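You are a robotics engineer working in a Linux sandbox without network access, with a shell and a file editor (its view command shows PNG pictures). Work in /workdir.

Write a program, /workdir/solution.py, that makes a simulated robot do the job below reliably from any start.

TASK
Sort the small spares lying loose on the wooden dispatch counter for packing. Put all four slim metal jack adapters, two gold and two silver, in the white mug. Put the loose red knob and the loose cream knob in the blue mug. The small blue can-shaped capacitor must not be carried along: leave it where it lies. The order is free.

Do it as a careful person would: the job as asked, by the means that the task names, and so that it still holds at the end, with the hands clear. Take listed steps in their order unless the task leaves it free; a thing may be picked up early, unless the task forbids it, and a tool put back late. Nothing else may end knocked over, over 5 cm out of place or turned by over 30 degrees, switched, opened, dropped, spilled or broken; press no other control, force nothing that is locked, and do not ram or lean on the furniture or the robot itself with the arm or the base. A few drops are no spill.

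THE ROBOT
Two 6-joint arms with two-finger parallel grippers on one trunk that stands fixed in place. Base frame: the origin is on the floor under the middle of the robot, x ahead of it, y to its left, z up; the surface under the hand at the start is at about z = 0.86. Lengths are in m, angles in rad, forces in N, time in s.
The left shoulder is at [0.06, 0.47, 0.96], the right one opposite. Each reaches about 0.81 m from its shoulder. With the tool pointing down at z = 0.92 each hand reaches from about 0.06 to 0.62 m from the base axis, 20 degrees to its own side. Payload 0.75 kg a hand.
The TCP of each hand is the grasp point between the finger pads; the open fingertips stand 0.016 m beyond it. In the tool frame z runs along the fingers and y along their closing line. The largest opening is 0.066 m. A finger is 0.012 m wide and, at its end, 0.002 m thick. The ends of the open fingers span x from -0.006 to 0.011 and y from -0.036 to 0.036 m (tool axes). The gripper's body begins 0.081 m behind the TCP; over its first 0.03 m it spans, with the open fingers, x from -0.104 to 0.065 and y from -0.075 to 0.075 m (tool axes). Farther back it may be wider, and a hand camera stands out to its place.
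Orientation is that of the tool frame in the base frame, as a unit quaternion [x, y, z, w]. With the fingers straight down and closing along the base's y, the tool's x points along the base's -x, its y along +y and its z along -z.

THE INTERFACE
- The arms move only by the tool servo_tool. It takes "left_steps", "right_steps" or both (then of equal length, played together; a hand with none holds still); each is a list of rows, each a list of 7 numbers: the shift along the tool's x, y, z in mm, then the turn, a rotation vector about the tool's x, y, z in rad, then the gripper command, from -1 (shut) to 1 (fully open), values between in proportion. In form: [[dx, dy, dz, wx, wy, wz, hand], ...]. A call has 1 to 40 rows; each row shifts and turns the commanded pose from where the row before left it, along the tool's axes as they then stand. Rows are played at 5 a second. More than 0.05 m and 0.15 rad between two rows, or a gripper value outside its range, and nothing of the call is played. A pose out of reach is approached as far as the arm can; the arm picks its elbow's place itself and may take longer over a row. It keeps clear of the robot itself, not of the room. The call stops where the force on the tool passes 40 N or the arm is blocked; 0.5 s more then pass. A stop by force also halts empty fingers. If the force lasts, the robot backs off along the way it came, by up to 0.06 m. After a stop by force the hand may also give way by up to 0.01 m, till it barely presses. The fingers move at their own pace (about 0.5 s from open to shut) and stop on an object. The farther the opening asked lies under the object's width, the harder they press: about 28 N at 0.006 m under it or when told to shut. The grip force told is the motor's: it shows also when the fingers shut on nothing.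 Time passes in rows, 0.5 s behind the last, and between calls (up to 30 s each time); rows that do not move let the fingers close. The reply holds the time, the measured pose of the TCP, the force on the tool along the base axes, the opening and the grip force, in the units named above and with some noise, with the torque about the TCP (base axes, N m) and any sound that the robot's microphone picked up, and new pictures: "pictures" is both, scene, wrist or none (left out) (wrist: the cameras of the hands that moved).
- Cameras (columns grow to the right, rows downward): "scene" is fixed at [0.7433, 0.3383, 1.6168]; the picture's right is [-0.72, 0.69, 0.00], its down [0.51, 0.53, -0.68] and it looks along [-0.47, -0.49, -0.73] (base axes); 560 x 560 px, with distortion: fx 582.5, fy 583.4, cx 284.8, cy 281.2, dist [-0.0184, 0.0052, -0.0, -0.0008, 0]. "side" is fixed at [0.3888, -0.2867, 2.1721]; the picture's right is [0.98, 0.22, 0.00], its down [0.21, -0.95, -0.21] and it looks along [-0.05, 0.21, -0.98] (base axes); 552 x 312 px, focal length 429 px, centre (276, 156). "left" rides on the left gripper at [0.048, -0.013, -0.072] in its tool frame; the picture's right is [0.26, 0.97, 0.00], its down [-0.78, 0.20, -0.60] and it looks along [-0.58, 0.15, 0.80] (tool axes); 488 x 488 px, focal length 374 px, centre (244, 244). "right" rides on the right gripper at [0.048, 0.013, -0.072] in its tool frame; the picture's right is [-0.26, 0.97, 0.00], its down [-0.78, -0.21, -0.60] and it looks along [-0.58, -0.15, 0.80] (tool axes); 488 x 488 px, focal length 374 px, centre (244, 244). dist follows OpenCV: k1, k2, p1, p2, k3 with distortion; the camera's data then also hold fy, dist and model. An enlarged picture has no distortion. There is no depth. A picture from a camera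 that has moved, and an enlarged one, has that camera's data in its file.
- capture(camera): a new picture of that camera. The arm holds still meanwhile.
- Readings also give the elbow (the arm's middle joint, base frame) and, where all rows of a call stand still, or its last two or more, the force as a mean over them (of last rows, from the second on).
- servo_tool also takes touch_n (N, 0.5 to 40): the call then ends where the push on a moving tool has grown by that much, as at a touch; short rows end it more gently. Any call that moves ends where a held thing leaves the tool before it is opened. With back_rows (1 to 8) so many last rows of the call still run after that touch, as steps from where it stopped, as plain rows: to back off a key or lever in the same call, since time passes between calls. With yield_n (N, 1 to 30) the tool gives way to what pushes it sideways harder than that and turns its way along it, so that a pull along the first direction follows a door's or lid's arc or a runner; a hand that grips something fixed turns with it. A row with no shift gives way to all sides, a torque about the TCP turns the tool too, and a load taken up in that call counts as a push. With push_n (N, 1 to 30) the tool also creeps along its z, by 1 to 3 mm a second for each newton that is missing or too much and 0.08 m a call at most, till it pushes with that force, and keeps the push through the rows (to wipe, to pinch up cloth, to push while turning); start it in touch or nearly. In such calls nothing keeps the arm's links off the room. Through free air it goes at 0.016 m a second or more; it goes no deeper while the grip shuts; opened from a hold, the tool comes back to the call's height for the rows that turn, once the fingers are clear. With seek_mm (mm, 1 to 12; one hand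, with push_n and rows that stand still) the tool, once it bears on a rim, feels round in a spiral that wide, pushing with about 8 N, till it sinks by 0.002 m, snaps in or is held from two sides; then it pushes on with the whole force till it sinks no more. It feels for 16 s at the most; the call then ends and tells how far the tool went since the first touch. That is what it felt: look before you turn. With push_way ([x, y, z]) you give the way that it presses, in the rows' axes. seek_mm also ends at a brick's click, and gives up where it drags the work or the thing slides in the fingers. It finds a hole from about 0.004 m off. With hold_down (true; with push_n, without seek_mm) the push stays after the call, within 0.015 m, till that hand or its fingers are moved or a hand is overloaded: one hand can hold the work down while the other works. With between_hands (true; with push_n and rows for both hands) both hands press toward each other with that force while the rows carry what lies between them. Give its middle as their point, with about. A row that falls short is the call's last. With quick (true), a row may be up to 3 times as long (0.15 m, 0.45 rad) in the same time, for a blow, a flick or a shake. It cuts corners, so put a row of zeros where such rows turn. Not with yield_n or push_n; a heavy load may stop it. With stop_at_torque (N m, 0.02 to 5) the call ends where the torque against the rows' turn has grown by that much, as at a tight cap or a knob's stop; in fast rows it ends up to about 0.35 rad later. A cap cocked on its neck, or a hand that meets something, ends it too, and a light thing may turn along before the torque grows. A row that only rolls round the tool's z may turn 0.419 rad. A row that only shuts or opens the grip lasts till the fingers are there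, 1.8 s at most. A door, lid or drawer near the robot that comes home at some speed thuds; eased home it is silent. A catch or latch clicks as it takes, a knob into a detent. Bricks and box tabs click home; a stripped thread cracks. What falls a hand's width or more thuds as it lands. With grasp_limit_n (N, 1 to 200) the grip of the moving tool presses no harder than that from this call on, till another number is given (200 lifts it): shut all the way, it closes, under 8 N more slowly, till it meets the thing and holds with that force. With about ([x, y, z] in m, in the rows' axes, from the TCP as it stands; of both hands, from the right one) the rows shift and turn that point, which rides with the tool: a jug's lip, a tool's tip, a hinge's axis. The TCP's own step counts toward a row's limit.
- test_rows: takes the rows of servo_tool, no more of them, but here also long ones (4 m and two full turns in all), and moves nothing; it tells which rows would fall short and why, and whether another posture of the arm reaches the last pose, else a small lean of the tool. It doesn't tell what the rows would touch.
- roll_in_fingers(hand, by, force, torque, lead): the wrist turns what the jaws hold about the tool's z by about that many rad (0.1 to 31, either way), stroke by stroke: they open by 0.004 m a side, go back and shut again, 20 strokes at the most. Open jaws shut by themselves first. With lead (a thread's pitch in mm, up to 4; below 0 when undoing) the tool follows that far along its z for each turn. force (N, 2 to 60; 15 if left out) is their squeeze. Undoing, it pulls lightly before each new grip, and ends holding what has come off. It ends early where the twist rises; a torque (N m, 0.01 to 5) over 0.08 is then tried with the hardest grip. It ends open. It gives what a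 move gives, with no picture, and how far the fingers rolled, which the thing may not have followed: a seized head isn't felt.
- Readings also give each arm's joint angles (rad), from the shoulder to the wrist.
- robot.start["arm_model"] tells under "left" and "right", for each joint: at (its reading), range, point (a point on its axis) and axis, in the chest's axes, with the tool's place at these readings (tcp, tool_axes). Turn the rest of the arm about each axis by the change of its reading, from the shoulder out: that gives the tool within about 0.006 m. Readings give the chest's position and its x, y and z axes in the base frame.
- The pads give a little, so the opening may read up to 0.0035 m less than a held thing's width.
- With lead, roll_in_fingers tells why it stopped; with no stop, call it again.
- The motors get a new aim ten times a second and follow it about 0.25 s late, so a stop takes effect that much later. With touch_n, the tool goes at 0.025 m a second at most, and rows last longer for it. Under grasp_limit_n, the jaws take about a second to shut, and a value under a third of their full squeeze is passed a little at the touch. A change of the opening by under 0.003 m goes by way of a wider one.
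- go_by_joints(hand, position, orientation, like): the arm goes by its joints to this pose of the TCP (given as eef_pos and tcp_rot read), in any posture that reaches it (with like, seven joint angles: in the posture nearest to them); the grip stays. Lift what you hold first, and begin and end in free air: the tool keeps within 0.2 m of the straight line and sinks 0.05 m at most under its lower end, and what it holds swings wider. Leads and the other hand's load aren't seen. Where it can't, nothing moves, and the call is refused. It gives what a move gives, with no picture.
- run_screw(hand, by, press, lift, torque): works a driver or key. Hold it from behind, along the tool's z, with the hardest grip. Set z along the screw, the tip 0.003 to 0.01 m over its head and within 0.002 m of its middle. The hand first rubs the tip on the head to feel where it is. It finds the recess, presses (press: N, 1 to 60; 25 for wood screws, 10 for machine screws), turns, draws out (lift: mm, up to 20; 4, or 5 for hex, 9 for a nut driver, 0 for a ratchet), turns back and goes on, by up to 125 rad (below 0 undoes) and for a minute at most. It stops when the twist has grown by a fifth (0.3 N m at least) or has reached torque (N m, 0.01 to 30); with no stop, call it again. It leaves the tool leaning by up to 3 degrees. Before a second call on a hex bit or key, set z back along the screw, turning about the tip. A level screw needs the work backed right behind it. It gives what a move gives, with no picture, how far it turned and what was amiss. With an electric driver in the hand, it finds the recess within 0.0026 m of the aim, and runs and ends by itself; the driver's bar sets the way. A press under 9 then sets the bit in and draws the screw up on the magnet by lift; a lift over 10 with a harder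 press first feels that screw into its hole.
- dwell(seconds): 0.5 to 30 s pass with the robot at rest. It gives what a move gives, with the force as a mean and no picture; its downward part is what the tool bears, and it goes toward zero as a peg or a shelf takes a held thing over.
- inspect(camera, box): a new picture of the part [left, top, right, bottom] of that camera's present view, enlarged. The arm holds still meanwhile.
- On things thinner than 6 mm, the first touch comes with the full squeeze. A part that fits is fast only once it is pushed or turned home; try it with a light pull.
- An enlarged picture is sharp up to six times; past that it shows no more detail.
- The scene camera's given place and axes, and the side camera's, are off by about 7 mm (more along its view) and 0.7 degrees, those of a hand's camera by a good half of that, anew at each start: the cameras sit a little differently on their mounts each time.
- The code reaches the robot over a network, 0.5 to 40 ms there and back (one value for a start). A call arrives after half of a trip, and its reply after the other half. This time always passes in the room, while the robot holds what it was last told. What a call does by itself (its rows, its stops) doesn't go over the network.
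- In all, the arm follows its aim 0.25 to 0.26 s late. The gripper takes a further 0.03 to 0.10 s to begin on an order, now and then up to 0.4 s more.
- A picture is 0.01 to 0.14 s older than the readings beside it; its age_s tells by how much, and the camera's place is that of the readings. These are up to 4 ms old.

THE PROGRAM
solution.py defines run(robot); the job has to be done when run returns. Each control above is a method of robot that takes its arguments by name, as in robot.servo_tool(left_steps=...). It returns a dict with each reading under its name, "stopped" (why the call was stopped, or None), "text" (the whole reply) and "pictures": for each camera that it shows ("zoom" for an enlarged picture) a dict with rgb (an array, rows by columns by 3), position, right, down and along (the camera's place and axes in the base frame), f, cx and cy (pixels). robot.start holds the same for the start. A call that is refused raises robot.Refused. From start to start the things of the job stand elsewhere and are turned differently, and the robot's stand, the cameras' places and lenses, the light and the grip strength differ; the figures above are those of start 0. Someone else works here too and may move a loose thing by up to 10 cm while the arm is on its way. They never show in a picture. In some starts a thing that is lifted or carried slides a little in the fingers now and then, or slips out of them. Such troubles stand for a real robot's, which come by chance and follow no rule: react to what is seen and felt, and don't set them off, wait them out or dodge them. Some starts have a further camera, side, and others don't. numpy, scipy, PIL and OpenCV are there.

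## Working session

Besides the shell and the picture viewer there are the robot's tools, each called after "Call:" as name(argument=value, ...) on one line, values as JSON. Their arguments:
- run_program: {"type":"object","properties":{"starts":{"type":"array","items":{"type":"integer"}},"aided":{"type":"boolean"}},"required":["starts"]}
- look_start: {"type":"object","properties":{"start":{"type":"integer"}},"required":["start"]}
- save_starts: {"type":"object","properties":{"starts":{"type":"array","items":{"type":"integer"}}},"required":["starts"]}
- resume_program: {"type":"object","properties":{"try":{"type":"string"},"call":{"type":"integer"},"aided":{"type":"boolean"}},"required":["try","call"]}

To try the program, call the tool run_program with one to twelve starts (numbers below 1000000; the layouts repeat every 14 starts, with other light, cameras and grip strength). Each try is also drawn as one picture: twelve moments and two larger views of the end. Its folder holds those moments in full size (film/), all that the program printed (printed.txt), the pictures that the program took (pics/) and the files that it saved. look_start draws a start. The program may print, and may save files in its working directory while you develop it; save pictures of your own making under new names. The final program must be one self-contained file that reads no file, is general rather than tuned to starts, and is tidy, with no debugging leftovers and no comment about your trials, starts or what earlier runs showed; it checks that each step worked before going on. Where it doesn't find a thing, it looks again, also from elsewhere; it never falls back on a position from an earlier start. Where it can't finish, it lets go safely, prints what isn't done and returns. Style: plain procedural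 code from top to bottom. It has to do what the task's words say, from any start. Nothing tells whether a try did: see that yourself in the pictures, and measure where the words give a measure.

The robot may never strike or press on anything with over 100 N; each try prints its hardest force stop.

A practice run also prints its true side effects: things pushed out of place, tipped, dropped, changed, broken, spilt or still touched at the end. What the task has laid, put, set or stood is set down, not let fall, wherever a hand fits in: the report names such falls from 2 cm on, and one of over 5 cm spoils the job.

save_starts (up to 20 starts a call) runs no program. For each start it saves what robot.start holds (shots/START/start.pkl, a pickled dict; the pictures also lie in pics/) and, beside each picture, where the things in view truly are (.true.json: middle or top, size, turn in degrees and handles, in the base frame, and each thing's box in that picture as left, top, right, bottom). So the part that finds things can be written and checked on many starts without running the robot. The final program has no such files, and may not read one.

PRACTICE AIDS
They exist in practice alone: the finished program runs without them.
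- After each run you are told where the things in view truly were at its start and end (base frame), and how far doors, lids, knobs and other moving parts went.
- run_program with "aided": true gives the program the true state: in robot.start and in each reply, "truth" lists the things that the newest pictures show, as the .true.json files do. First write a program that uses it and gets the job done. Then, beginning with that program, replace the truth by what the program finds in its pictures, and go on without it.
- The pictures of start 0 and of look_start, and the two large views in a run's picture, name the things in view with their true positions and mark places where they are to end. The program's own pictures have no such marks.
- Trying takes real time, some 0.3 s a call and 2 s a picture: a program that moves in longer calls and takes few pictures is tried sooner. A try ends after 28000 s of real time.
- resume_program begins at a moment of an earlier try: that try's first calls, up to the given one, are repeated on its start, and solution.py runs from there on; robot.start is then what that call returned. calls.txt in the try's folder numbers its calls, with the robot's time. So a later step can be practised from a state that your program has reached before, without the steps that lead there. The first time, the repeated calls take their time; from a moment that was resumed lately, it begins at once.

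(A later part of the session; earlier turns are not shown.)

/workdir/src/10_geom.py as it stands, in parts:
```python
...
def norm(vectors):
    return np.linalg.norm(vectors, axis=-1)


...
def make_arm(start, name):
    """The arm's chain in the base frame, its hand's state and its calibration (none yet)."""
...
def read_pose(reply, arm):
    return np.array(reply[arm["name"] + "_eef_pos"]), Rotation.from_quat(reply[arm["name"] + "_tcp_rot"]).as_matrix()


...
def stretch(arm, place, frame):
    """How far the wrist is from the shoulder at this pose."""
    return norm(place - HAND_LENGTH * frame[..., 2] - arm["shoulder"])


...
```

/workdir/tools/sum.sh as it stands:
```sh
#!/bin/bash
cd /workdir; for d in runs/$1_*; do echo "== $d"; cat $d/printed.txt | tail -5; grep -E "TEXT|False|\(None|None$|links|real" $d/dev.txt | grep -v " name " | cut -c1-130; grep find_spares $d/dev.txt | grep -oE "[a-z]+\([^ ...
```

Call:
run_program(starts=[112,113,115,117,118,119,122,123,124,125])

```text
start 112: the program ran to its end; ended at 333 s after 195 calls; force stops 0; side effects: none; picture: runs/012_start112/film.png
truly, at the start (base frame, m): jack adapter middle [0.43, -0.134, 0.866], turned -72.0 degrees; mug middle [0.584, -0.12, 0.907], turned 27.0 degrees; jack adapter middle [0.49, -0.082, 0.866], turned 175.0 degrees; jack adapter middle [0.343, -0.263, 0.866], turned -100.0 degrees; jack adapter middle [0.33, -0.041, 0.866], turned 46.0 degrees; spare knob middle [0.459, 0.014, 0.869], turned -90.0 degrees; mug middle [0.58, 0.047, 0.907], turned -45.0 degrees; spare knob middle [0.428, 0.113, 0.869], turned -27.0 degrees; capacitor middle [0.365, 0.083, 0.869], turned 17.0 degrees; rubber stamp middle [0.41, 0.23, 0.896], turned 90.0 degrees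; tape box middle [0.43, -0.388, 0.87], turned 94.0 degrees; scale tare button middle [0.584, 0.25, 0.909], slid to -0.0 (shut 0.0, open 0.004); ink pad middle [0.41, 0.37, 0.866], turned 93.0 degrees
truly, at the end (base frame, m): jack adapter middle [0.576, -0.137, 0.873], turned -45.0 degrees; mug middle [0.584, -0.12, 0.907], turned 27.0 degrees; jack adapter middle [0.557, -0.123, 0.873], turned -27.0 degrees; jack adapter middle [0.568, -0.128, 0.877], turned -59.0 degrees; jack adapter middle [0.571, -0.139, 0.886], turned -79.0 degrees; spare knob middle [0.576, 0.053, 0.876], turned -90.0 degrees; mug middle [0.58, 0.047, 0.907], turned -45.0 degrees; spare knob middle [0.567, 0.079, 0.878], turned 63.0 degrees; capacitor middle [0.365, 0.083, 0.869], turned 17.0 degrees; ink pad middle [0.41, 0.37, 0.866], turned 93.0 degrees; tape box middle [0.43, -0.388, 0.87], turned 94.0 degrees; dispatch card middle [0.41, 0.65, 0.86], turned 90.0 degrees; compact disc case middle [0.43, -0.67, 0.865], turned 100.0 degrees; wrapper power switch middle [0.537, -0.56, 0.899], turned to -0.0 degrees (shut 0.0, open 38.0); wrapper seal button middle [0.546, -0.62, 0.903], slid to -0.0 (shut 0.0, open 0.004); rubber stamp middle [0.41, 0.23, 0.896], turned 90.0 degrees
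truly, parts that move: scale tare button slides from 0 (shut) to 4 (open) mm: -0 at the start, -0 to -0 on the way, -0 at the end; wrapper power switch turns from 0 (shut) to 38 (open) degrees: -0 at the start, -0 to -0 on the way, -0 at the end; top label drawer slides from 0 (shut) to 368 (open) mm: 0 at the start, 0 to 0 on the way, 0 at the end; rewinder feed reel turns from 0 (shut) to 360 (open) degrees: 0 at the start, 0 to 0 on the way, 0 at the end; top shirt drawer slides from 0 (shut) to 368 (open) mm: 0 at the start, 0 to 0 on the way, 0 at the end; rewinder crank turns from 0 (shut) to 360 (open) degrees: 0 at the start, 0 to 0 on the way, 0 at the end; shrink wrapper hood turns from 0 (shut) to 70 (open) degrees: -0 at the start, -0 to -0 on the way, -0 at the end; wrapper seal button slides from 0 (shut) to 4 (open) mm: -0 at the start, -0 to -0 on the way, -0 at the end

start 113: the program ran to its end; ended at 344 s after 201 calls; force stops 0; side effects: none; picture: runs/012_start113/film.png
truly, at the start (base frame, m): jack adapter middle [0.479, -0.24, 0.866], turned -1.0 degrees; mug middle [0.579, -0.242, 0.907], turned 31.0 degrees; jack adapter middle [0.467, -0.321, 0.866], turned -76.0 degrees; jack adapter middle [0.41, -0.247, 0.866], turned 121.0 degrees; jack adapter middle [0.343, -0.184, 0.866], turned 140.0 degrees; spare knob middle [0.377, 0.003, 0.869], turned 51.0 degrees; mug middle [0.556, -0.08, 0.907], turned -45.0 degrees; spare knob middle [0.559, 0.045, 0.869], turned -57.0 degrees; capacitor middle [0.436, -0.086, 0.869], turned 137.0 degrees; ink pad middle [0.41, 0.37, 0.866], turned 93.0 degrees; tape box middle [0.43, -0.464, 0.87], turned 94.0 degrees; dispatch card middle [0.41, 0.65, 0.86], turned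 90.0 degrees; rubber stamp middle [0.41, 0.23, 0.896], turned 90.0 degrees; scale tare button middle [0.584, 0.25, 0.909], slid to -0.0 (shut 0.0, open 0.004); rewinder crank middle [0.736, -0.31, 1.015], turned to 0.0 degrees (shut 0.0, open 360.0)
truly, at the end (base frame, m): jack adapter middle [0.553, -0.251, 0.873], turned 169.0 degrees; mug middle [0.579, -0.242, 0.907], turned 31.0 degrees; jack adapter middle [0.586, -0.239, 0.896], turned -49.0 degrees; jack adapter middle [0.561, -0.264, 0.878], turned 86.0 degrees; jack adapter middle [0.562, -0.251, 0.881], turned -88.0 degrees; spare knob middle [0.549, -0.061, 0.876], turned 37.0 degrees; mug middle [0.556, -0.08, 0.907], turned -45.0 degrees; spare knob middle [0.54, -0.085, 0.878], turned 134.0 degrees; capacitor middle [0.436, -0.086, 0.869], turned 137.0 degrees; tape box middle [0.43, -0.464, 0.87], turned 94.0 degrees; ink pad middle [0.41, 0.37, 0.866], turned 93.0 degrees; compact disc case middle [0.43, -0.67, 0.865], turned 100.0 degrees; wrapper power switch middle [0.537, -0.56, 0.899], turned to -0.0 degrees (shut 0.0, open 38.0); wrapper seal button middle [0.546, -0.62, 0.903], slid to -0.0 (shut 0.0, open 0.004); rubber stamp middle [0.41, 0.23, 0.896], turned 90.0 degrees; scale tare button middle [0.584, 0.25, 0.909], slid to -0.0 (shut 0.0, open 0.004)
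truly, parts that move: scale tare button slides from 0 (shut) to 4 (open) mm: -0 at the start, -0 to -0 on the way, -0 at the end; rewinder crank turns from 0 (shut) to 360 (open) degrees: 0 at the start, 0 to 0 on the way, 0 at the end; top label drawer slides from 0 (shut) to 368 (open) mm: 0 at the start, 0 to 0 on the way, 0 at the end; rewinder feed reel turns from 0 (shut) to 360 (open) degrees: 0 at the start, 0 to 0 on the way, 0 at the end; top shirt drawer slides from 0 (shut) to 368 (open) mm: 0 at the start, 0 to 0 on the way, 0 at the end; shrink wrapper hood turns from 0 (shut) to 70 (open) degrees: -0 at the start, -0 to -0 on the way, -0 at the end; mailer cupboard door turns from 0 (shut) to 105 (open) degrees: 0 at the start, 0 to 0 on the way, 0 at the end; wrapper power switch turns from 0 (shut) to 38 (open) degrees: -0 at the start, -0 to -0 on the way, -0 at the end

start 115: the program ran to its end; ended at 339 s after 193 calls; force stops 0; side effects: none; picture: runs/012_start115/film.png
truly, at the start (base frame, m): jack adapter middle [0.349, -0.144, 0.866], turned 41.0 degrees; mug middle [0.57, -0.25, 0.907], turned 96.0 degrees; jack adapter middle [0.35, -0.295, 0.866], turned 107.0 degrees; jack adapter middle [0.353, -0.226, 0.866], turned 90.0 degrees; jack adapter middle [0.397, -0.061, 0.866], turned 135.0 degrees; spare knob middle [0.436, -0.201, 0.869], turned -14.0 degrees; mug middle [0.576, -0.068, 0.907], turned 2.0 degrees; spare knob middle [0.464, -0.028, 0.869], turned 54.0 degrees; capacitor middle [0.368, 0.014, 0.869], turned 97.0 degrees; ink pad middle [0.41, 0.37, 0.866], turned 93.0 degrees; tape box middle [0.43, -0.426, 0.87], turned 94.0 degrees; dispatch card middle [0.41, 0.65, 0.86], turned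 90.0 degrees; rubber stamp middle [0.41, 0.23, 0.896], turned 90.0 degrees; scale tare button middle [0.584, 0.25, 0.909], slid to -0.0 (shut 0.0, open 0.004); wrapper power switch middle [0.537, -0.56, 0.899], turned to -0.0 degrees (shut 0.0, open 38.0)
truly, at the end (base frame, m): jack adapter middle [0.573, -0.265, 0.873], turned -62.0 degrees; mug middle [0.57, -0.25, 0.907], turned 96.0 degrees; jack adapter middle [0.574, -0.278, 0.873], turned -71.0 degrees; jack adapter middle [0.567, -0.27, 0.882], turned -93.0 degrees; jack adapter middle [0.585, -0.256, 0.886], turned 48.0 degrees; spare knob middle [0.556, -0.083, 0.878], turned -30.0 degrees; mug middle [0.576, -0.068, 0.907], turned 2.0 degrees; spare knob middle [0.569, -0.054, 0.876], turned 77.0 degrees; capacitor middle [0.368, 0.014, 0.869], turned 97.0 degrees; tape box middle [0.43, -0.426, 0.87], turned 94.0 degrees; ink pad middle [0.41, 0.37, 0.866], turned 93.0 degrees; dispatch card middle [0.41, 0.65, 0.86], turned 90.0 degrees; compact disc case middle [0.43, -0.67, 0.865], turned 100.0 degrees; wrapper power switch middle [0.537, -0.56, 0.899], turned to -0.0 degrees (shut 0.0, open 38.0); wrapper seal button middle [0.546, -0.62, 0.903], slid to -0.0 (shut 0.0, open 0.004); rubber stamp middle [0.41, 0.23, 0.896], turned 90.0 degrees
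truly, parts that move: scale tare button slides from 0 (shut) to 4 (open) mm: -0 at the start, -0 to -0 on the way, -0 at the end; wrapper power switch turns from 0 (shut) to 38 (open) degrees: -0 at the start, -0 to -0 on the way, -0 at the end; top label drawer slides from 0 (shut) to 368 (open) mm: 0 at the start, 0 to 0 on the way, 0 at the end; printer print button slides from 0 (shut) to 4 (open) mm: -0 at the start, -0 to -0 on the way, -0 at the end; rewinder feed reel turns from 0 (shut) to 360 (open) degrees: 0 at the start, 0 to 0 on the way, 0 at the end; top shirt drawer slides from 0 (shut) to 368 (open) mm: 0 at the start, 0 to 0 on the way, 0 at the end; rewinder crank turns from 0 (shut) to 360 (open) degrees: 0 at the start, 0 to 0 on the way, 0 at the end; shrink wrapper hood turns from 0 (shut) to 70 (open) degrees: -0 at the start, -0 to -0 on the way, -0 at the end

start 117: the program ran to its end; ended at 356 s after 204 calls; force stops 0; side effects: none; picture: runs/012_start117/film.png
truly, at the start (base frame, m): jack adapter middle [0.373, -0.196, 0.866], turned 119.0 degrees; mug middle [0.57, -0.293, 0.907], turned -90.0 degrees; jack adapter middle [0.42, -0.301, 0.866], turned 61.0 degrees; jack adapter middle [0.336, -0.286, 0.866], turned 144.0 degrees; jack adapter middle [0.394, -0.07, 0.866], turned 33.0 degrees; spare knob middle [0.444, -0.157, 0.869], turned -60.0 degrees; mug middle [0.565, 0.031, 0.907], turned 147.0 degrees; spare knob middle [0.424, 0.099, 0.869], turned -147.0 degrees; capacitor middle [0.4, 0.01, 0.869], turned 30.0 degrees; ink pad middle [0.41, 0.37, 0.866], turned 93.0 degrees; dispatch card middle [0.41, 0.65, 0.86], turned 90.0 degrees; rubber stamp middle [0.41, 0.23, 0.896], turned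 90.0 degrees; scale tare button middle [0.584, 0.25, 0.909], slid to -0.0 (shut 0.0, open 0.004); printer print button middle [0.715, 0.635, 0.974], slid to -0.0 (shut 0.0, open 0.004); tape box middle [0.43, -0.472, 0.87], turned 94.0 degrees; parcel scale middle [0.71, 0.35, 0.887], turned -90.0 degrees
truly, at the end (base frame, m): jack adapter middle [0.57, -0.276, 0.873], turned -74.0 degrees; mug middle [0.57, -0.293, 0.907], turned -90.0 degrees; jack adapter middle [0.579, -0.297, 0.896], turned -116.0 degrees; jack adapter middle [0.565, -0.264, 0.873], turned -74.0 degrees; jack adapter middle [0.565, -0.27, 0.884], turned -74.0 degrees; spare knob middle [0.586, 0.028, 0.876], turned -33.0 degrees; mug middle [0.565, 0.031, 0.907], turned 147.0 degrees; spare knob middle [0.575, -0.001, 0.878], turned -71.0 degrees; capacitor middle [0.4, 0.01, 0.869], turned 30.0 degrees; tape box middle [0.43, -0.472, 0.87], turned 94.0 degrees; ink pad middle [0.41, 0.37, 0.866], turned 93.0 degrees; compact disc case middle [0.43, -0.67, 0.865], turned 100.0 degrees; wrapper power switch middle [0.537, -0.56, 0.899], turned to -0.0 degrees (shut 0.0, open 38.0); rubber stamp middle [0.41, 0.23, 0.896], turned 90.0 degrees; wrapper seal button middle [0.546, -0.62, 0.903], slid to -0.0 (shut 0.0, open 0.004); scale tare button middle [0.584, 0.25, 0.909], slid to -0.0 (shut 0.0, open 0.004)
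truly, parts that move: scale tare button slides from 0 (shut) to 4 (open) mm: -0 at the start, -0 to -0 on the way, -0 at the end; printer print button slides from 0 (shut) to 4 (open) mm: -0 at the start, -0 to -0 on the way, -0 at the end; top label drawer slides from 0 (shut) to 368 (open) mm: 0 at the start, 0 to 0 on the way, 0 at the end; rewinder feed reel turns from 0 (shut) to 360 (open) degrees: 0 at the start, 0 to 0 on the way, 0 at the end; rewinder crank turns from 0 (shut) to 360 (open) degrees: 0 at the start, 0 to 0 on the way, 0 at the end; top shirt drawer slides from 0 (shut) to 368 (open) mm: 0 at the start, 0 to 0 on the way, 0 at the end; shrink wrapper hood turns from 0 (shut) to 70 (open) degrees: -0 at the start, -0 to -0 on the way, -0 at the end; mailer cupboard door turns from 0 (shut) to 105 (open) degrees: 0 at the start, 0 to 0 on the way, 0 at the end

start 118: the program ran to its end; ended at 479 s after 268 calls; force stops 1, the hardest at 40 N; side effects: none; picture: runs/012_start118/film.png
truly, at the start (base frame, m): jack adapter middle [0.471, -0.192, 0.866], turned -25.0 degrees; mug middle [0.554, -0.213, 0.907], turned 105.0 degrees; jack adapter middle [0.361, -0.33, 0.866], turned -18.0 degrees; jack adapter middle [0.334, -0.234, 0.866], turned -178.0 degrees; jack adapter middle [0.384, -0.103, 0.866], turned 166.0 degrees; spare knob middle [0.475, -0.04, 0.869], turned -40.0 degrees; mug middle [0.576, -0.052, 0.907], turned -38.0 degrees; spare knob middle [0.428, 0.124, 0.869], turned -115.0 degrees; capacitor middle [0.42, 0.033, 0.869], turned 113.0 degrees; ink pad middle [0.41, 0.37, 0.866], turned 93.0 degrees; dispatch card middle [0.41, 0.65, 0.86], turned 90.0 degrees; rubber stamp middle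 [0.41, 0.23, 0.896], turned 90.0 degrees; scale tare button middle [0.584, 0.25, 0.909], slid to -0.0 (shut 0.0, open 0.004); printer print button middle [0.715, 0.635, 0.974], slid to -0.0 (shut 0.0, open 0.004); tape box middle [0.43, -0.479, 0.87], turned 94.0 degrees; parcel scale middle [0.71, 0.35, 0.887], turned -90.0 degrees
truly, at the end (base frame, m): jack adapter middle [0.549, -0.222, 0.873], turned -44.0 degrees; mug middle [0.554, -0.213, 0.907], turned 105.0 degrees; jack adapter middle [0.559, -0.229, 0.873], turned -48.0 degrees; jack adapter middle [0.566, -0.241, 0.873], turned -54.0 degrees; jack adapter middle [0.561, -0.222, 0.886], turned -100.0 degrees; spare knob middle [0.583, 0.032, 0.876], turned -61.0 degrees; mug middle [0.609, 0.011, 0.907], turned -35.0 degrees; spare knob middle [0.607, 0.01, 0.876], turned -100.0 degrees; capacitor middle [0.42, 0.033, 0.869], turned 113.0 degrees; tape box middle [0.43, -0.479, 0.87], turned 94.0 degrees; ink pad middle [0.41, 0.37, 0.866], turned 93.0 degrees; dispatch card middle [0.41, 0.65, 0.86], turned 90.0 degrees; compact disc case middle [0.43, -0.67, 0.865], turned 100.0 degrees; wrapper power switch middle [0.537, -0.56, 0.899], turned to -0.0 degrees (shut 0.0, open 38.0); wrapper seal button middle [0.546, -0.62, 0.903], slid to -0.0 (shut 0.0, open 0.004); rubber stamp middle [0.41, 0.23, 0.896], turned 90.0 degrees
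truly, parts that move: scale tare button slides from 0 (shut) to 4 (open) mm: -0 at the start, -0 to -0 on the way, -0 at the end; printer print button slides from 0 (shut) to 4 (open) mm: -0 at the start, -0 to -0 on the way, -0 at the end; wrapper power switch turns from 0 (shut) to 38 (open) degrees: -0 at the start, -0 to -0 on the way, -0 at the end; top label drawer slides from 0 (shut) to 368 (open) mm: 0 at the start, 0 to 0 on the way, 0 at the end; rewinder feed reel turns from 0 (shut) to 360 (open) degrees: 0 at the start, 0 to 0 on the way, 0 at the end; top shirt drawer slides from 0 (shut) to 368 (open) mm: 0 at the start, 0 to 0 on the way, 0 at the end; rewinder crank turns from 0 (shut) to 360 (open) degrees: 0 at the start, 0 to 0 on the way, 0 at the end; shrink wrapper hood turns from 0 (shut) to 70 (open) degrees: -0 at the start, -0 to -0 on the way, -0 at the end

start 119: the program ran to its end; ended at 335 s after 193 calls; force stops 0; side effects: none; picture: runs/012_start119/film.png
truly, at the start (base frame, m): jack adapter middle [0.54, -0.124, 0.866], turned -61.0 degrees; mug middle [0.62, -0.19, 0.907], turned -90.0 degrees; jack adapter middle [0.455, -0.155, 0.866], turned -112.0 degrees; jack adapter middle [0.388, -0.158, 0.866], turned 144.0 degrees; jack adapter middle [0.379, -0.031, 0.866], turned 160.0 degrees; spare knob middle [0.437, 0.117, 0.869], turned 122.0 degrees; mug middle [0.547, -0.007, 0.907], turned -8.0 degrees; spare knob middle [0.38, 0.121, 0.869], turned 175.0 degrees; capacitor middle [0.442, -0.006, 0.869], turned -37.0 degrees; rubber stamp middle [0.46, 0.18, 0.896], turned 90.0 degrees; ink pad middle [0.46, 0.32, 0.866], turned 93.0 degrees; tape box middle [0.48, -0.369, 0.87],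 turned 94.0 degrees; scale tare button middle [0.634, 0.2, 0.909], slid to -0.0 (shut 0.0, open 0.004)
truly, at the end (base frame, m): jack adapter middle [0.62, -0.184, 0.873], turned -78.0 degrees; mug middle [0.62, -0.19, 0.907], turned -90.0 degrees; jack adapter middle [0.619, -0.173, 0.878], turned -84.0 degrees; jack adapter middle [0.609, -0.165, 0.875], turned -34.0 degrees; jack adapter middle [0.62, -0.168, 0.889], turned -16.0 degrees; spare knob middle [0.524, -0.021, 0.876], turned -112.0 degrees; mug middle [0.547, -0.007, 0.907], turned -8.0 degrees; spare knob middle [0.512, 0.006, 0.878], turned -10.0 degrees; capacitor middle [0.442, -0.006, 0.869], turned -37.0 degrees; tape box middle [0.48, -0.369, 0.87], turned 94.0 degrees; ink pad middle [0.46, 0.32, 0.866], turned 93.0 degrees; compact disc case middle [0.48, -0.72, 0.865], turned 100.0 degrees; wrapper power switch middle [0.587, -0.61, 0.899], turned to -0.0 degrees (shut 0.0, open 38.0); wrapper seal button middle [0.596, -0.67, 0.903], slid to -0.0 (shut 0.0, open 0.004); rubber stamp middle [0.46, 0.18, 0.896], turned 90.0 degrees; top shirt drawer middle [0.559, 0.507, 0.707], slid to 0.0 (shut 0.0, open 0.368)
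truly, parts that move: scale tare button slides from 0 (shut) to 4 (open) mm: -0 at the start, -0 to -0 on the way, -0 at the end; wrapper seal button slides from 0 (shut) to 4 (open) mm: -0 at the start, -0 to -0 on the way, -0 at the end; rewinder feed reel turns from 0 (shut) to 360 (open) degrees: 0 at the start, 0 to 0 on the way, 0 at the end; top shirt drawer slides from 0 (shut) to 368 (open) mm: 0 at the start, 0 to 0 on the way, 0 at the end; rewinder crank turns from 0 (shut) to 360 (open) degrees: 0 at the start, 0 to 0 on the way, 0 at the end; shrink wrapper hood turns from 0 (shut) to 70 (open) degrees: -0 at the start, -0 to -0 on the way, -0 at the end; mailer cupboard door turns from 0 (shut) to 105 (open) degrees: 0 at the start, 0 to 0 on the way, 0 at the end; wrapper power switch turns from 0 (shut) to 38 (open) degrees: -0 at the start, -0 to -0 on the way, -0 at the end

start 122: the program ran to its end; ended at 344 s after 200 calls; force stops 0; side effects: none; picture: runs/012_start122/film.png
truly, at the start (base frame, m): jack adapter middle [0.409, 0.028, 0.866], turned -139.0 degrees; mug middle [0.59, -0.09, 0.907], turned -8.0 degrees; jack adapter middle [0.394, -0.039, 0.866], turned -89.0 degrees; jack adapter middle [0.366, -0.084, 0.866], turned -87.0 degrees; jack adapter middle [0.447, -0.078, 0.866], turned -73.0 degrees; spare knob middle [0.48, 0.049, 0.869], turned 2.0 degrees; mug middle [0.57, 0.079, 0.907], turned 90.0 degrees; spare knob middle [0.503, 0.202, 0.869], turned 123.0 degrees; capacitor middle [0.322, 0.162, 0.869], turned 178.0 degrees; rubber stamp middle [0.41, 0.18, 0.896], turned 90.0 degrees; ink pad middle [0.41, 0.32, 0.866], turned 93.0 degrees; tape box middle [0.43, -0.335, 0.87],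 turned 94.0 degrees; scale tare button middle [0.584, 0.2, 0.909], slid to -0.0 (shut 0.0, open 0.004)
truly, at the end (base frame, m): jack adapter middle [0.57, -0.076, 0.873], turned 97.0 degrees; mug middle [0.59, -0.09, 0.907], turned -8.0 degrees; jack adapter middle [0.578, -0.096, 0.886], turned 94.0 degrees; jack adapter middle [0.572, -0.1, 0.873], turned -85.0 degrees; jack adapter middle [0.568, -0.088, 0.876], turned 99.0 degrees; spare knob middle [0.585, 0.059, 0.876], turned -25.0 degrees; mug middle [0.57, 0.079, 0.907], turned 90.0 degrees; spare knob middle [0.558, 0.062, 0.878], turned -154.0 degrees; capacitor middle [0.322, 0.162, 0.869], turned 178.0 degrees; dispatch card middle [0.41, 0.6, 0.86], turned 90.0 degrees; tape box middle [0.43, -0.335, 0.87], turned 94.0 degrees; ink pad middle [0.41, 0.32, 0.866], turned 93.0 degrees; wrapper power switch middle [0.537, -0.61, 0.899], turned to -0.0 degrees (shut 0.0, open 38.0); compact disc case middle [0.43, -0.72, 0.865], turned 100.0 degrees; wrapper seal button middle [0.546, -0.67, 0.903], slid to -0.0 (shut 0.0, open 0.004); rubber stamp middle [0.41, 0.18, 0.896], turned 90.0 degrees
truly, parts that move: scale tare button slides from 0 (shut) to 4 (open) mm: -0 at the start, -0 to -0 on the way, -0 at the end; wrapper power switch turns from 0 (shut) to 38 (open) degrees: -0 at the start, -0 to -0 on the way, -0 at the end; printer print button slides from 0 (shut) to 4 (open) mm: -0 at the start, -0 to -0 on the way, -0 at the end; rewinder feed reel turns from 0 (shut) to 360 (open) degrees: 0 at the start, 0 to 0 on the way, 0 at the end; rewinder crank turns from 0 (shut) to 360 (open) degrees: 0 at the start, 0 to 0 on the way, 0 at the end; top shirt drawer slides from 0 (shut) to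 368 (open) mm: 0 at the start, 0 to 0 on the way, 0 at the end; shrink wrapper hood turns from 0 (shut) to 70 (open) degrees: -0 at the start, -0 to -0 on the way, -0 at the end; wrapper seal button slides from 0 (shut) to 4 (open) mm: -0 at the start, -0 to -0 on the way, -0 at the end

start 123: the program ran to its end; ended at 333 s after 195 calls; force stops 0; side effects: none; picture: runs/012_start123/film.png
truly, at the start (base frame, m): jack adapter middle [0.343, -0.207, 0.866], turned 90.0 degrees; mug middle [0.566, -0.233, 0.907], turned 7.0 degrees; jack adapter middle [0.419, -0.242, 0.866], turned 81.0 degrees; jack adapter middle [0.431, -0.143, 0.866], turned -160.0 degrees; jack adapter middle [0.341, -0.11, 0.866], turned -55.0 degrees; spare knob middle [0.344, -0.002, 0.869], turned 149.0 degrees; mug middle [0.556, -0.087, 0.907], turned 7.0 degrees; spare knob middle [0.415, 0.012, 0.869], turned -156.0 degrees; capacitor middle [0.332, 0.071, 0.869], turned -24.0 degrees; ink pad middle [0.41, 0.37, 0.866], turned 93.0 degrees; dispatch card middle [0.41, 0.65, 0.86], turned 90.0 degrees; rubber stamp middle [0.41, 0.23, 0.896], turned 90.0 degrees; tape box middle [0.43, -0.394, 0.87], turned 94.0 degrees; scale tare button middle [0.584, 0.25, 0.909], slid to -0.0 (shut 0.0, open 0.004); printer print button middle [0.715, 0.635, 0.974], slid to -0.0 (shut 0.0, open 0.004); parcel scale middle [0.71, 0.35, 0.887], turned -90.0 degrees
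truly, at the end (base frame, m): jack adapter middle [0.549, -0.228, 0.884], turned -102.0 degrees; mug middle [0.566, -0.233, 0.907], turned 7.0 degrees; jack adapter middle [0.542, -0.224, 0.873], turned 119.0 degrees; jack adapter middle [0.546, -0.236, 0.873], turned 118.0 degrees; jack adapter middle [0.553, -0.247, 0.874], turned 120.0 degrees; spare knob middle [0.549, -0.102, 0.876], turned 162.0 degrees; mug middle [0.556, -0.087, 0.907], turned 7.0 degrees; spare knob middle [0.522, -0.088, 0.878], turned -164.0 degrees; capacitor middle [0.332, 0.071, 0.869], turned -24.0 degrees; ink pad middle [0.41, 0.37, 0.866], turned 93.0 degrees; tape box middle [0.43, -0.394, 0.87], turned 94.0 degrees; dispatch card middle [0.41, 0.65, 0.86], turned 90.0 degrees; compact disc case middle [0.43, -0.67, 0.865], turned 100.0 degrees; wrapper power switch middle [0.537, -0.56, 0.899], turned to -0.0 degrees (shut 0.0, open 38.0); wrapper seal button middle [0.546, -0.62, 0.903], slid to -0.0 (shut 0.0, open 0.004); rubber stamp middle [0.41, 0.23, 0.896], turned 90.0 degrees
truly, parts that move: scale tare button slides from 0 (shut) to 4 (open) mm: -0 at the start, -0 to -0 on the way, -0 at the end; printer print button slides from 0 (shut) to 4 (open) mm: -0 at the start, -0 to -0 on the way, -0 at the end; wrapper power switch turns from 0 (shut) to 38 (open) degrees: -0 at the start, -0 to -0 on the way, -0 at the end; rewinder feed reel turns from 0 (shut) to 360 (open) degrees: 0 at the start, 0 to 0 on the way, 0 at the end; top label drawer slides from 0 (shut) to 368 (open) mm: 0 at the start, 0 to 0 on the way, 0 at the end; top shirt drawer slides from 0 (shut) to 368 (open) mm: 0 at the start, 0 to 0 on the way, 0 at the end; rewinder crank turns from 0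 (shut) to 360 (open) degrees: 0 at the start, 0 to 0 on the way, 0 at the end; mailer cupboard door turns from 0 (shut) to 105 (open) degrees: 0 at the start, 0 to 0 on the way, 0 at the end

start 124: the program ran to its end; ended at 333 s after 196 calls; force stops 0; side effects: none; picture: runs/012_start124/film.png
truly, at the start (base frame, m): jack adapter middle [0.506, -0.11, 0.866], turned -180.0 degrees; mug middle [0.57, -0.23, 0.907], turned -90.0 degrees; jack adapter middle [0.345, -0.227, 0.866], turned 68.0 degrees; jack adapter middle [0.428, -0.181, 0.866], turned 106.0 degrees; jack adapter middle [0.356, -0.022, 0.866], turned -46.0 degrees; spare knob middle [0.428, -0.012, 0.869], turned 24.0 degrees; mug middle [0.553, 0.032, 0.907], turned 94.0 degrees; spare knob middle [0.468, 0.062, 0.869], turned -138.0 degrees; capacitor middle [0.36, 0.037, 0.869], turned 118.0 degrees; ink pad middle [0.41, 0.37, 0.866], turned 93.0 degrees; dispatch card middle [0.41, 0.65, 0.86], turned 90.0 degrees; rubber stamp middle [0.41, 0.23, 0.896], turned 90.0 degrees; tape box middle [0.43, -0.409, 0.87], turned 94.0 degrees; scale tare button middle [0.584, 0.25, 0.909], slid to -0.0 (shut 0.0, open 0.004); printer print button middle [0.715, 0.635, 0.974], slid to -0.0 (shut 0.0, open 0.004); parcel scale middle [0.71, 0.35, 0.887], turned -90.0 degrees
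truly, at the end (base frame, m): jack adapter middle [0.575, -0.22, 0.873], turned -62.0 degrees; mug middle [0.57, -0.23, 0.907], turned -90.0 degrees; jack adapter middle [0.568, -0.206, 0.873], turned -67.0 degrees; jack adapter middle [0.575, -0.186, 0.896], turned 148.0 degrees; jack adapter middle [0.568, -0.226, 0.882], turned 84.0 degrees; spare knob middle [0.561, 0.018, 0.876], turned 40.0 degrees; mug middle [0.553, 0.032, 0.907], turned 95.0 degrees; spare knob middle [0.575, 0.013, 0.893], turned -113.0 degrees; capacitor middle [0.36, 0.037, 0.869], turned 118.0 degrees; tape box middle [0.43, -0.409, 0.87], turned 94.0 degrees; ink pad middle [0.41, 0.37, 0.866], turned 93.0 degrees; compact disc case middle [0.43, -0.67, 0.865], turned 100.0 degrees; wrapper power switch middle [0.537, -0.56, 0.899], turned to -0.0 degrees (shut 0.0, open 38.0); wrapper seal button middle [0.546, -0.62, 0.903], slid to -0.0 (shut 0.0, open 0.004); rubber stamp middle [0.41, 0.23, 0.896], turned 90.0 degrees; scale tare button middle [0.584, 0.25, 0.909], slid to -0.0 (shut 0.0, open 0.004)
truly, parts that move: scale tare button slides from 0 (shut) to 4 (open) mm: -0 at the start, -0 to -0 on the way, -0 at the end; printer print button slides from 0 (shut) to 4 (open) mm: -0 at the start, -0 to -0 on the way, -0 at the end; wrapper power switch turns from 0 (shut) to 38 (open) degrees: -0 at the start, -0 to -0 on the way, -0 at the end; wrapper seal button slides from 0 (shut) to 4 (open) mm: -0 at the start, -0 to -0 on the way, -0 at the end; rewinder feed reel turns from 0 (shut) to 360 (open) degrees: 0 at the start, 0 to 0 on the way, 0 at the end; rewinder crank turns from 0 (shut) to 360 (open) degrees: 0 at the start, 0 to 0 on the way, 0 at the end; shrink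 wrapper hood turns from 0 (shut) to 70 (open) degrees: -0 at the start, -0 to -0 on the way, -0 at the end; top label drawer slides from 0 (shut) to 368 (open) mm: 0 at the start, 0 to 0 on the way, 0 at the end

start 125: the program ran to its end; ended at 349 s after 192 calls; force stops 0; side effects: none; picture: runs/012_start125/film.png
truly, at the start (base frame, m): jack adapter middle [0.366, -0.191, 0.866], turned -87.0 degrees; mug middle [0.583, -0.215, 0.907], turned -51.0 degrees; jack adapter middle [0.533, -0.33, 0.866], turned 31.0 degrees; jack adapter middle [0.425, -0.26, 0.866], turned 86.0 degrees; jack adapter middle [0.383, -0.038, 0.866], turned -137.0 degrees; spare knob middle [0.462, -0.172, 0.869], turned -14.0 degrees; mug middle [0.582, -0.038, 0.907], turned 71.0 degrees; spare knob middle [0.447, 0.112, 0.869], turned 144.0 degrees; capacitor middle [0.396, -0.1, 0.869], turned 87.0 degrees; ink pad middle [0.41, 0.37, 0.866], turned 93.0 degrees; dispatch card middle [0.41, 0.65, 0.86], turned 90.0 degrees; tape box middle [0.43, -0.468, 0.87], turned 94.0 degrees; rubber stamp middle [0.41, 0.23, 0.896], turned 90.0 degrees; scale tare button middle [0.584, 0.25, 0.909], slid to -0.0 (shut 0.0, open 0.004)
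truly, at the end (base frame, m): jack adapter middle [0.562, -0.193, 0.877], turned 134.0 degrees; mug middle [0.583, -0.215, 0.907], turned -51.0 degrees; jack adapter middle [0.57, -0.211, 0.873], turned -91.0 degrees; jack adapter middle [0.575, -0.198, 0.879], turned -40.0 degrees; jack adapter middle [0.567, -0.213, 0.887], turned 107.0 degrees; spare knob middle [0.591, -0.045, 0.876], turned 28.0 degrees; mug middle [0.582, -0.038, 0.907], turned 71.0 degrees; spare knob middle [0.563, -0.065, 0.876], turned 38.0 degrees; capacitor middle [0.396, -0.1, 0.869], turned 87.0 degrees; tape box middle [0.43, -0.468, 0.87], turned 94.0 degrees; ink pad middle [0.41, 0.37, 0.866], turned 93.0 degrees; dispatch card middle [0.41, 0.65, 0.86], turned 90.0 degrees; compact disc case middle [0.43, -0.67, 0.865], turned 100.0 degrees; wrapper power switch middle [0.537, -0.56, 0.899], turned to -0.0 degrees (shut 0.0, open 38.0); wrapper seal button middle [0.546, -0.62, 0.903], slid to -0.0 (shut 0.0, open 0.004); rubber stamp middle [0.41, 0.23, 0.896], turned 90.0 degrees
truly, parts that move: scale tare button slides from 0 (shut) to 4 (open) mm: -0 at the start, -0 to -0 on the way, -0 at the end; top label drawer slides from 0 (shut) to 368 (open) mm: 0 at the start, 0 to 0 on the way, 0 at the end; printer print button slides from 0 (shut) to 4 (open) mm: -0 at the start, -0 to -0 on the way, -0 at the end; rewinder feed reel turns from 0 (shut) to 360 (open) degrees: 0 at the start, 0 to 0 on the way, 0 at the end; top shirt drawer slides from 0 (shut) to 368 (open) mm: 0 at the start, 0 to 0 on the way, 0 at the end; rewinder crank turns from 0 (shut) to 360 (open) degrees: 0 at the start, 0 to 0 on the way, 0 at the end; shrink wrapper hood turns from 0 (shut) to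 70 (open) degrees: -0 at the start, -0 to -0 on the way, -0 at the end; wrapper power switch turns from 0 (shut) to 38 (open) degrees: -0 at the start, -0 to -0 on the way, -0 at the end
```

```bash
cd /workdir; tools/sum.sh 012; grep -v " name " runs/012_start118/dev.txt | sed -n '38,90p' | cut -c1-220
```

```text
== runs/012_start112
[30 t=49.1] calibrate links 73 marks 3603 miss 0.28
[195 t=333.4] real 701 cpu 24
adapter(327,-33,-45)0.62 | mug 0.75 0.78 | chg 0.234 0.352 
== runs/012_start113
[30 t=48.3] calibrate links 81 marks 4082 miss 0.29
[201 t=343.9] real 717 cpu 22
| mug 0.59 0.63 | chg 0.148 0.546 
== runs/012_start115
[30 t=48.9] calibrate links 84 marks 4217 miss 0.27
[193 t=338.5] real 713 cpu 24
| mug 0.65 0.69 | chg 0.196 0.419 
== runs/012_start117
[30 t=48.8] calibrate links 82 marks 4004 miss 0.31
[204 t=355.7] real 744 cpu 23
| mug 0.78 0.8 | chg 0.355 0.451 
== runs/012_start118
[30 t=49.0] calibrate links 78 marks 3764 miss 0.33
[57 t=100.4] check_mug (None, 0.98)
[114 t=213.0]    TEXT ['stopped in row 3 (left hand): the force on the tool passed its limit at 40 N (the readings are from after 
[115 t=214.3] pick_up (False, 0.0378)
[268 t=479.1] real 915 cpu 36
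| mug 0.67 0.69 | chg 0.337 0.451 
== runs/012_start119
[30 t=49.2] calibrate links 73 marks 3656 miss 0.29
[193 t=334.6] real 695 cpu 24
| mug 0.76 0.76 | chg 0.359 0.437 
== runs/012_start122
[30 t=49.6] calibrate links 82 marks 3974 miss 0.28
[200 t=344.3] real 691 cpu 25
| mug 0.83 0.85 | chg 0.363 0.392 
== runs/012_start123
[30 t=48.5] calibrate links 77 marks 3870 miss 0.26
[195 t=332.5] real 681 cpu 24
| mug 0.81 0.86 | chg 0.35 0.381 
== runs/012_start124
[30 t=48.7] calibrate links 77 marks 3635 miss 0.31
[196 t=333.4] real 664 cpu 22
| mug 0.72 0.73 | chg 0.264 0.42 
== runs/012_start125
[30 t=48.0] calibrate links 79 marks 3953 miss 0.42
[192 t=348.9] real 693 cpu 23
| mug 0.67 0.7 | chg 0.307 0.407 
[144 t=262.3] find_spares knob(468,-35,0)0.80 adapter(361,-314,-109)0.79 adapter(374,-115,75)0.76 knob(419,129,0)0.74
[144 t=262.3] survey (True, 2, None)
[144 t=262.3] plan_move knob(468,-35,0)0.80 left grasp [23  9 32] release [40  0  0]
[147 t=273.9] check_mug (array([ 1., -1.,  0.]), 0.95)
[150 t=280.7] still_there True
[154 t=284.5] settle True n=4 err [ 0.2 -0.  -0.1]
[157 t=289.7] pick_up (True, 0.0184)
[159 t=291.4] check_mug (array([0., 1., 0.]), 0.82)
[161 t=293.0] still_there True
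[167 t=298.5] settle True n=6 err [ 0.1  0.1 -1.2]
[169 t=301.4] put_in True
[171 t=306.3] check_mug (array([ 1., -1.,  0.]), 0.95)
[171 t=306.3] changed_share (0.451, 8.3)
[171 t=306.3] plan_move adapter(361,-314,-109)0.79 right grasp [-3 -3 42] release [25  0  0]
[174 t=315.5] check_mug (array([ 0., -1.,  0.]), 0.69)
[177 t=324.2] still_there True
[180 t=327.1] settle True n=3 err [ 0.7 -0.2 -0.2]
[182 t=331.2] pick_up (True, 0.0114)
[184 t=333.6] check_mug (array([ 0., -1.,  0.]), 0.92)
[186 t=335.4] still_there True
[190 t=339.3] settle True n=4 err [0.3 0.1 1.3]
[193 t=343.5] put_in True
[195 t=348.5] check_mug (array([-1., -1.,  0.]), 0.76)
[195 t=348.5] changed_share (0.593, 8.25)
[195 t=348.5] plan_move adapter(374,-115,75)0.76 right grasp [ 0  0 26] release [ 20 -10 150]
[198 t=358.4] still_there True
[200 t=360.3] settle True n=2 err [-0.4 -0.1  0. ]
[202 t=364.4] pick_up (True, 0.0115)
[204 t=368.1] check_mug (array([0., 0., 0.]), 0.9)
[206 t=369.9] still_there True
[210 t=374.1] settle True n=4 err [0.1 0.6 0.3]
[213 t=378.4] put_in True
[216 t=388.1] check_mug (array([-1., -1.,  0.]), 0.73)
[216 t=388.1] changed_share (0.337, 6.67)
[216 t=388.1] plan_move knob(419,129,0)0.74 left grasp [-8  0  4] release [45  0  0]
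[220 t=399.0] still_there True
[222 t=400.7] settle True n=2 err [ 0.4 -0.2  0.9]
[225 t=405.7] pick_up (True, 0.0182)
[227 t=408.0] check_mug (array([1., 1., 0.]), 0.96)
[229 t=410.2] still_there True
[234 t=415.2] settle True n=5 err [-0.4 -0.5  1.6]
[236 t=418.5] put_in True
[238 t=423.5] check_mug (array([ 0., -1.,  0.]), 0.96)
[238 t=423.5] changed_share (0.513, 6.14)
[267 t=472.2] find_mugs {'blue': ([587.0, 28.0], -30), 'white': ([552.0, -223.0], 102)}
[267 t=472.2] find_spares 
[267 t=472.2] survey (True, 3, None)
[268 t=479.1] END
[268 t=479.1] real 915 cpu 36
```

```bash
cd /workdir; grep -v " name " runs/012_start118/dev.txt | sed -n '1,37p' | cut -c1-260; cat tools/rows.py tools/calls.py; python3 tools/rows.py 012_start118 108 117; ls runs/012_start118/film
```

```text
[30 t=49.0] calibrate (True, None)
[30 t=49.0] calibrate links 78 marks 3764 miss 0.33
[30 t=49.0] find_mugs {'blue': ([555.0, -34.0], -36), 'white': ([552.0, -223.0], 102)}
[30 t=49.0] find_spares adapter(471,-174,-114)0.92 knob(467,-35,0)0.89 adapter(361,-314,-109)0.85 adapter(329,-246,90)0.83 adapter(374,-114,75)0.80 knob(419,129,0)0.77
[30 t=49.0] survey (True, 0, None)
[30 t=49.0] plan_move adapter(471,-174,-114)0.92 right grasp [  6 -11  29] release [30  0  0]
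[32 t=62.0] check_mug (array([-1., -1.,  0.]), 0.67)
[36 t=71.5] still_there True
[39 t=74.1] settle True n=3 err [0.3 0.4 0.9]
[42 t=79.1] pick_up (True, 0.0112)
[44 t=81.2] check_mug (array([ 0., -1.,  0.]), 0.9)
[46 t=83.1] still_there True
[50 t=87.1] settle True n=4 err [-1.   0.4  0.2]
[53 t=92.1] put_in True
[55 t=97.1] check_mug (array([-1., -1.,  0.]), 0.76)
[55 t=97.1] changed_share (0.534, 7.5)
[55 t=97.1] plan_move knob(467,-35,0)0.89 right grasp [ 11  -5 -27] release [35  0  0]
[57 t=100.4] check_mug (None, 0.98)
[87 t=152.4] find_mugs {'blue': ([587.0, 28.0], -33), 'white': ([553.0, -223.0], 102)}
[87 t=152.4] find_spares adapter(328,-247,90)0.84 knob(467,-35,0)0.83 adapter(361,-313,-109)0.81 adapter(374,-114,75)0.80 knob(419,129,0)0.74
[87 t=152.4] survey (True, 1, None)
[87 t=152.4] plan_move adapter(328,-247,90)0.84 right grasp [ 0  0 50] release [  20   10 -150]
[89 t=162.6] check_mug (array([-2., -1.,  0.]), 0.77)
[92 t=172.1] still_there True
[95 t=174.8] settle True n=3 err [ 0.1 -0.3 -0.5]
[97 t=178.8] pick_up (True, 0.0113)
[99 t=185.9] check_mug (array([0., 0., 0.]), 0.94)
[101 t=188.1] still_there True
[105 t=191.9] settle True n=4 err [ 0.1 -0.1  1.7]
[107 t=195.0] put_in True
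[109 t=196.4] check_mug (array([-2., -1.,  0.]), 0.74)
[109 t=196.4] changed_share (0.709, 7.84)
[109 t=196.4] plan_move knob(467,-35,0)0.83 left grasp [24 -4 -9] release [45  0  0]
[112 t=206.2] check_mug (array([ 0., -1.,  0.]), 0.96)
[114 t=213.0]    TEXT ['stopped in row 3 (left hand): the force on the tool passed its limit at 40 N (the readings are from after the stop); the commanded pose is now the measured one']
[115 t=214.3] pick_up (False, 0.0378)
[144 t=262.3] find_mugs {'blue': ([587.0, 28.0], -30), 'white': ([552.0, -223.0], 102)}
import sys, pickle, numpy as np
np.set_printoptions(precision=4, suppress=True, linewidth=200)
log=pickle.load(open(f'/workdir/runs/{sys.argv[1]}/log.pkl','rb'))
for i in range(int(sys.argv[2]),int(sys.argv[3])+1):
    n,k,r=log[i]
    if n!='servo_tool': continue
    a=list(k)[0].split('_')[0]; rows=np.array(k[a+'_steps'])
    print(i,len(rows),rows[:,:3].sum(0).round(1),rows[-1,6].round(2),np.array(r[a+'_eef_pos']),r[a+'_force'],r[a+'_finger_gap'],r[a+'_grasp_force'],r['stopped'] and r['stopped'][:30])
import sys; sys.path.insert(0,'/workdir/tools')
from replay import *; from mont import mont
# calls.py run cols size call...
L=load(sys.argv[1]); ims=[]
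for c in sys.argv[4:]:
    for p in L[int(c)][2]['pictures'].values():
        im=(255*(p['rgb']/255.)**0.75).astype('u1'); cv2.putText(im,c,(4,24),0,0.9,(255,255,0),2); ims.append(im)
mont(ims,int(sys.argv[2]),(int(sys.argv[3]),)*2,'view/a.png')
108 4 [-3.8  1.2 -9.5] 1.0 [ 0.5618 -0.2231  1.0098] [21.0, 7.1, 2.8] 0.0657 0.1 None
110 18 [ -80.4 -295.2 -158.2] 1.0 [ 0.2759 -0.5068  1.0417] [10.3, -2.8, 5.6] 0.0657 0.1 None
111 20 [  63.7 -428.9  245.7] 1.0 [0.5931 0.0249 1.0373] [-28.6, 19.3, -8.4] 0.0659 0.1 None
113 25 [98.   5.   9.8] 0.15 [ 0.4706 -0.0407  1.0032] [-9.7, 10.8, -10.3] 0.0378 0.0 None
114 9 [46.9  1.6 77.6] 0.15 [ 0.4703 -0.0423  1.011 ] [-7.0, 8.0, -4.6] 0.0378 0.1 stopped in row 3 (left hand): 
115 4 [0. 0. 0.] 0.15 [ 0.4704 -0.0423  1.0111] [-5.8, 8.0, -3.6] 0.0378 0.0 None
116 17 [ 373.8  -54.3 -239.8] 1.0 [0.3025 0.3719 1.0925] [12.6, -5.7, 5.8] 0.0659 0.0 None
00_0s.png
01_24s.png
02_49s.png
03_76s.png
04_97s.png
05_127s.png
06_163s.png
07_212s.png
08_269s.png
09_322s.png
10_399s.png
11_479s.png
```

```bash
cd /workdir; cat > tools/t_force.py <<'E'
import sys; sys.path.insert(0,'/workdir/tools')
from replay import *
S=source(); edges=[.3,.5,.54,.56,.57,.578,.586,.595,.62]; print(edges)
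for d in sorted(glob.glob('runs/'+sys.argv[1]+'_*')):
    L=pickle.load(open(d+'/log.pkl','rb')); arms={n:S.make_arm(L[0][2],n) for n in ('left','right')}; D=[]
    for n,k,r in L:
        if n=='servo_tool':
            a=arms[list(k)[0].split('_')[0]]; D.append((S.stretch(a,*S.read_pose(r,a)),np.linalg.norm(r[a['name']+'_force'])))
    D=np.array(D); print(d[5:],' '.join('%3d(%3d)'%(D[m,1].max() if m.any() else 0,m.sum()) for m in [(D[:,0]>a)&(D[:,0]<=b) for a,b in zip(edges,edges[1:])]))
print(np.linalg.norm(np.diff(a['points'],axis=0),axis=1))
E
python3 tools/t_force.py '01[02]'
```

```text
[0.3, 0.5, 0.54, 0.56, 0.57, 0.578, 0.586, 0.595, 0.62]
010_start66  14( 15)  26( 19)  29( 34)  26( 26)  30( 13)  28( 33)  39( 31)  34(  5)
010_start74  20( 52)  24( 34)  29( 22)  29( 11)  30( 11)  25(  8)  32( 15)  33(  5)
010_start79  18( 44)  25( 30)  27( 36)  29( 26)  30( 24)  32( 49)  36( 65)  34( 14)
010_start80  15( 11)  27( 13)  29( 36)  28( 33)  26( 10)  21( 19)  35( 20)  34(  5)
010_start86  18( 41)  21( 21)  26( 20)  26(  6)  25( 10)  17( 14)  33( 25)   5(  1)
010_start88  19( 46)  24( 28)  23( 15)  30( 10)  27( 15)  29(  9)  32( 10)  34(  7)
010_start89  20( 75)  26( 37)  25( 25)  30( 11)  27(  8)  30(  6)  33( 11)  33(  7)
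010_start92  14( 18)  23( 13)  26( 29)  31( 34)  28( 14)  29( 24)  34( 22)  35(  6)
010_start97  17( 34)  23( 34)  26( 42)  26( 20)  25( 10)  21(  3)  31( 20)  29(  1)
010_start98  16( 34)  24( 30)  28( 30)  32( 15)  30( 18)  30( 18)  35( 20)   9(  1)
012_start112  15( 18)  23( 29)  27( 42)  29( 18)  28( 14)  31( 20)   0(  0)   0(  0)
012_start113  23( 50)  24( 28)  29( 20)  29( 18)  31( 14)  32( 12)  34(  4)   0(  0)
012_start115  16( 41)  22( 31)  24( 33)  25( 15)  22(  7)  30(  8)  11(  4)   0(  0)
012_start117  20( 39)  23( 45)  28( 25)  27( 14)  26(  8)  33( 14)  32(  4)   0(  0)
012_start118  20( 44)  26( 56)  31( 33)  30( 13)  32( 10)  35( 24)  35(  2)   0(  0)
012_start119  14( 26)  25( 15)  25( 40)  24( 19)  27( 11)  34( 28)   0(  0)   0(  0)
012_start122  15( 11)  27( 15)  28( 31)  27( 30)  27( 17)  32( 36)  29(  6)   0(  0)
012_start123  21( 42)  22( 31)  29( 25)  29( 15)  27( 12)  30( 14)  28(  2)   0(  0)
012_start124  20( 37)  25( 24)  29( 31)  23( 11)  25( 15)  33( 24)   0(  0)   0(  0)
012_start125  18( 29)  25( 29)  26( 40)  25( 16)  21(  6)  29( 17)   0(  0)   0(  0)
[0.048 0.306 0.2   0.1   0.105]
```

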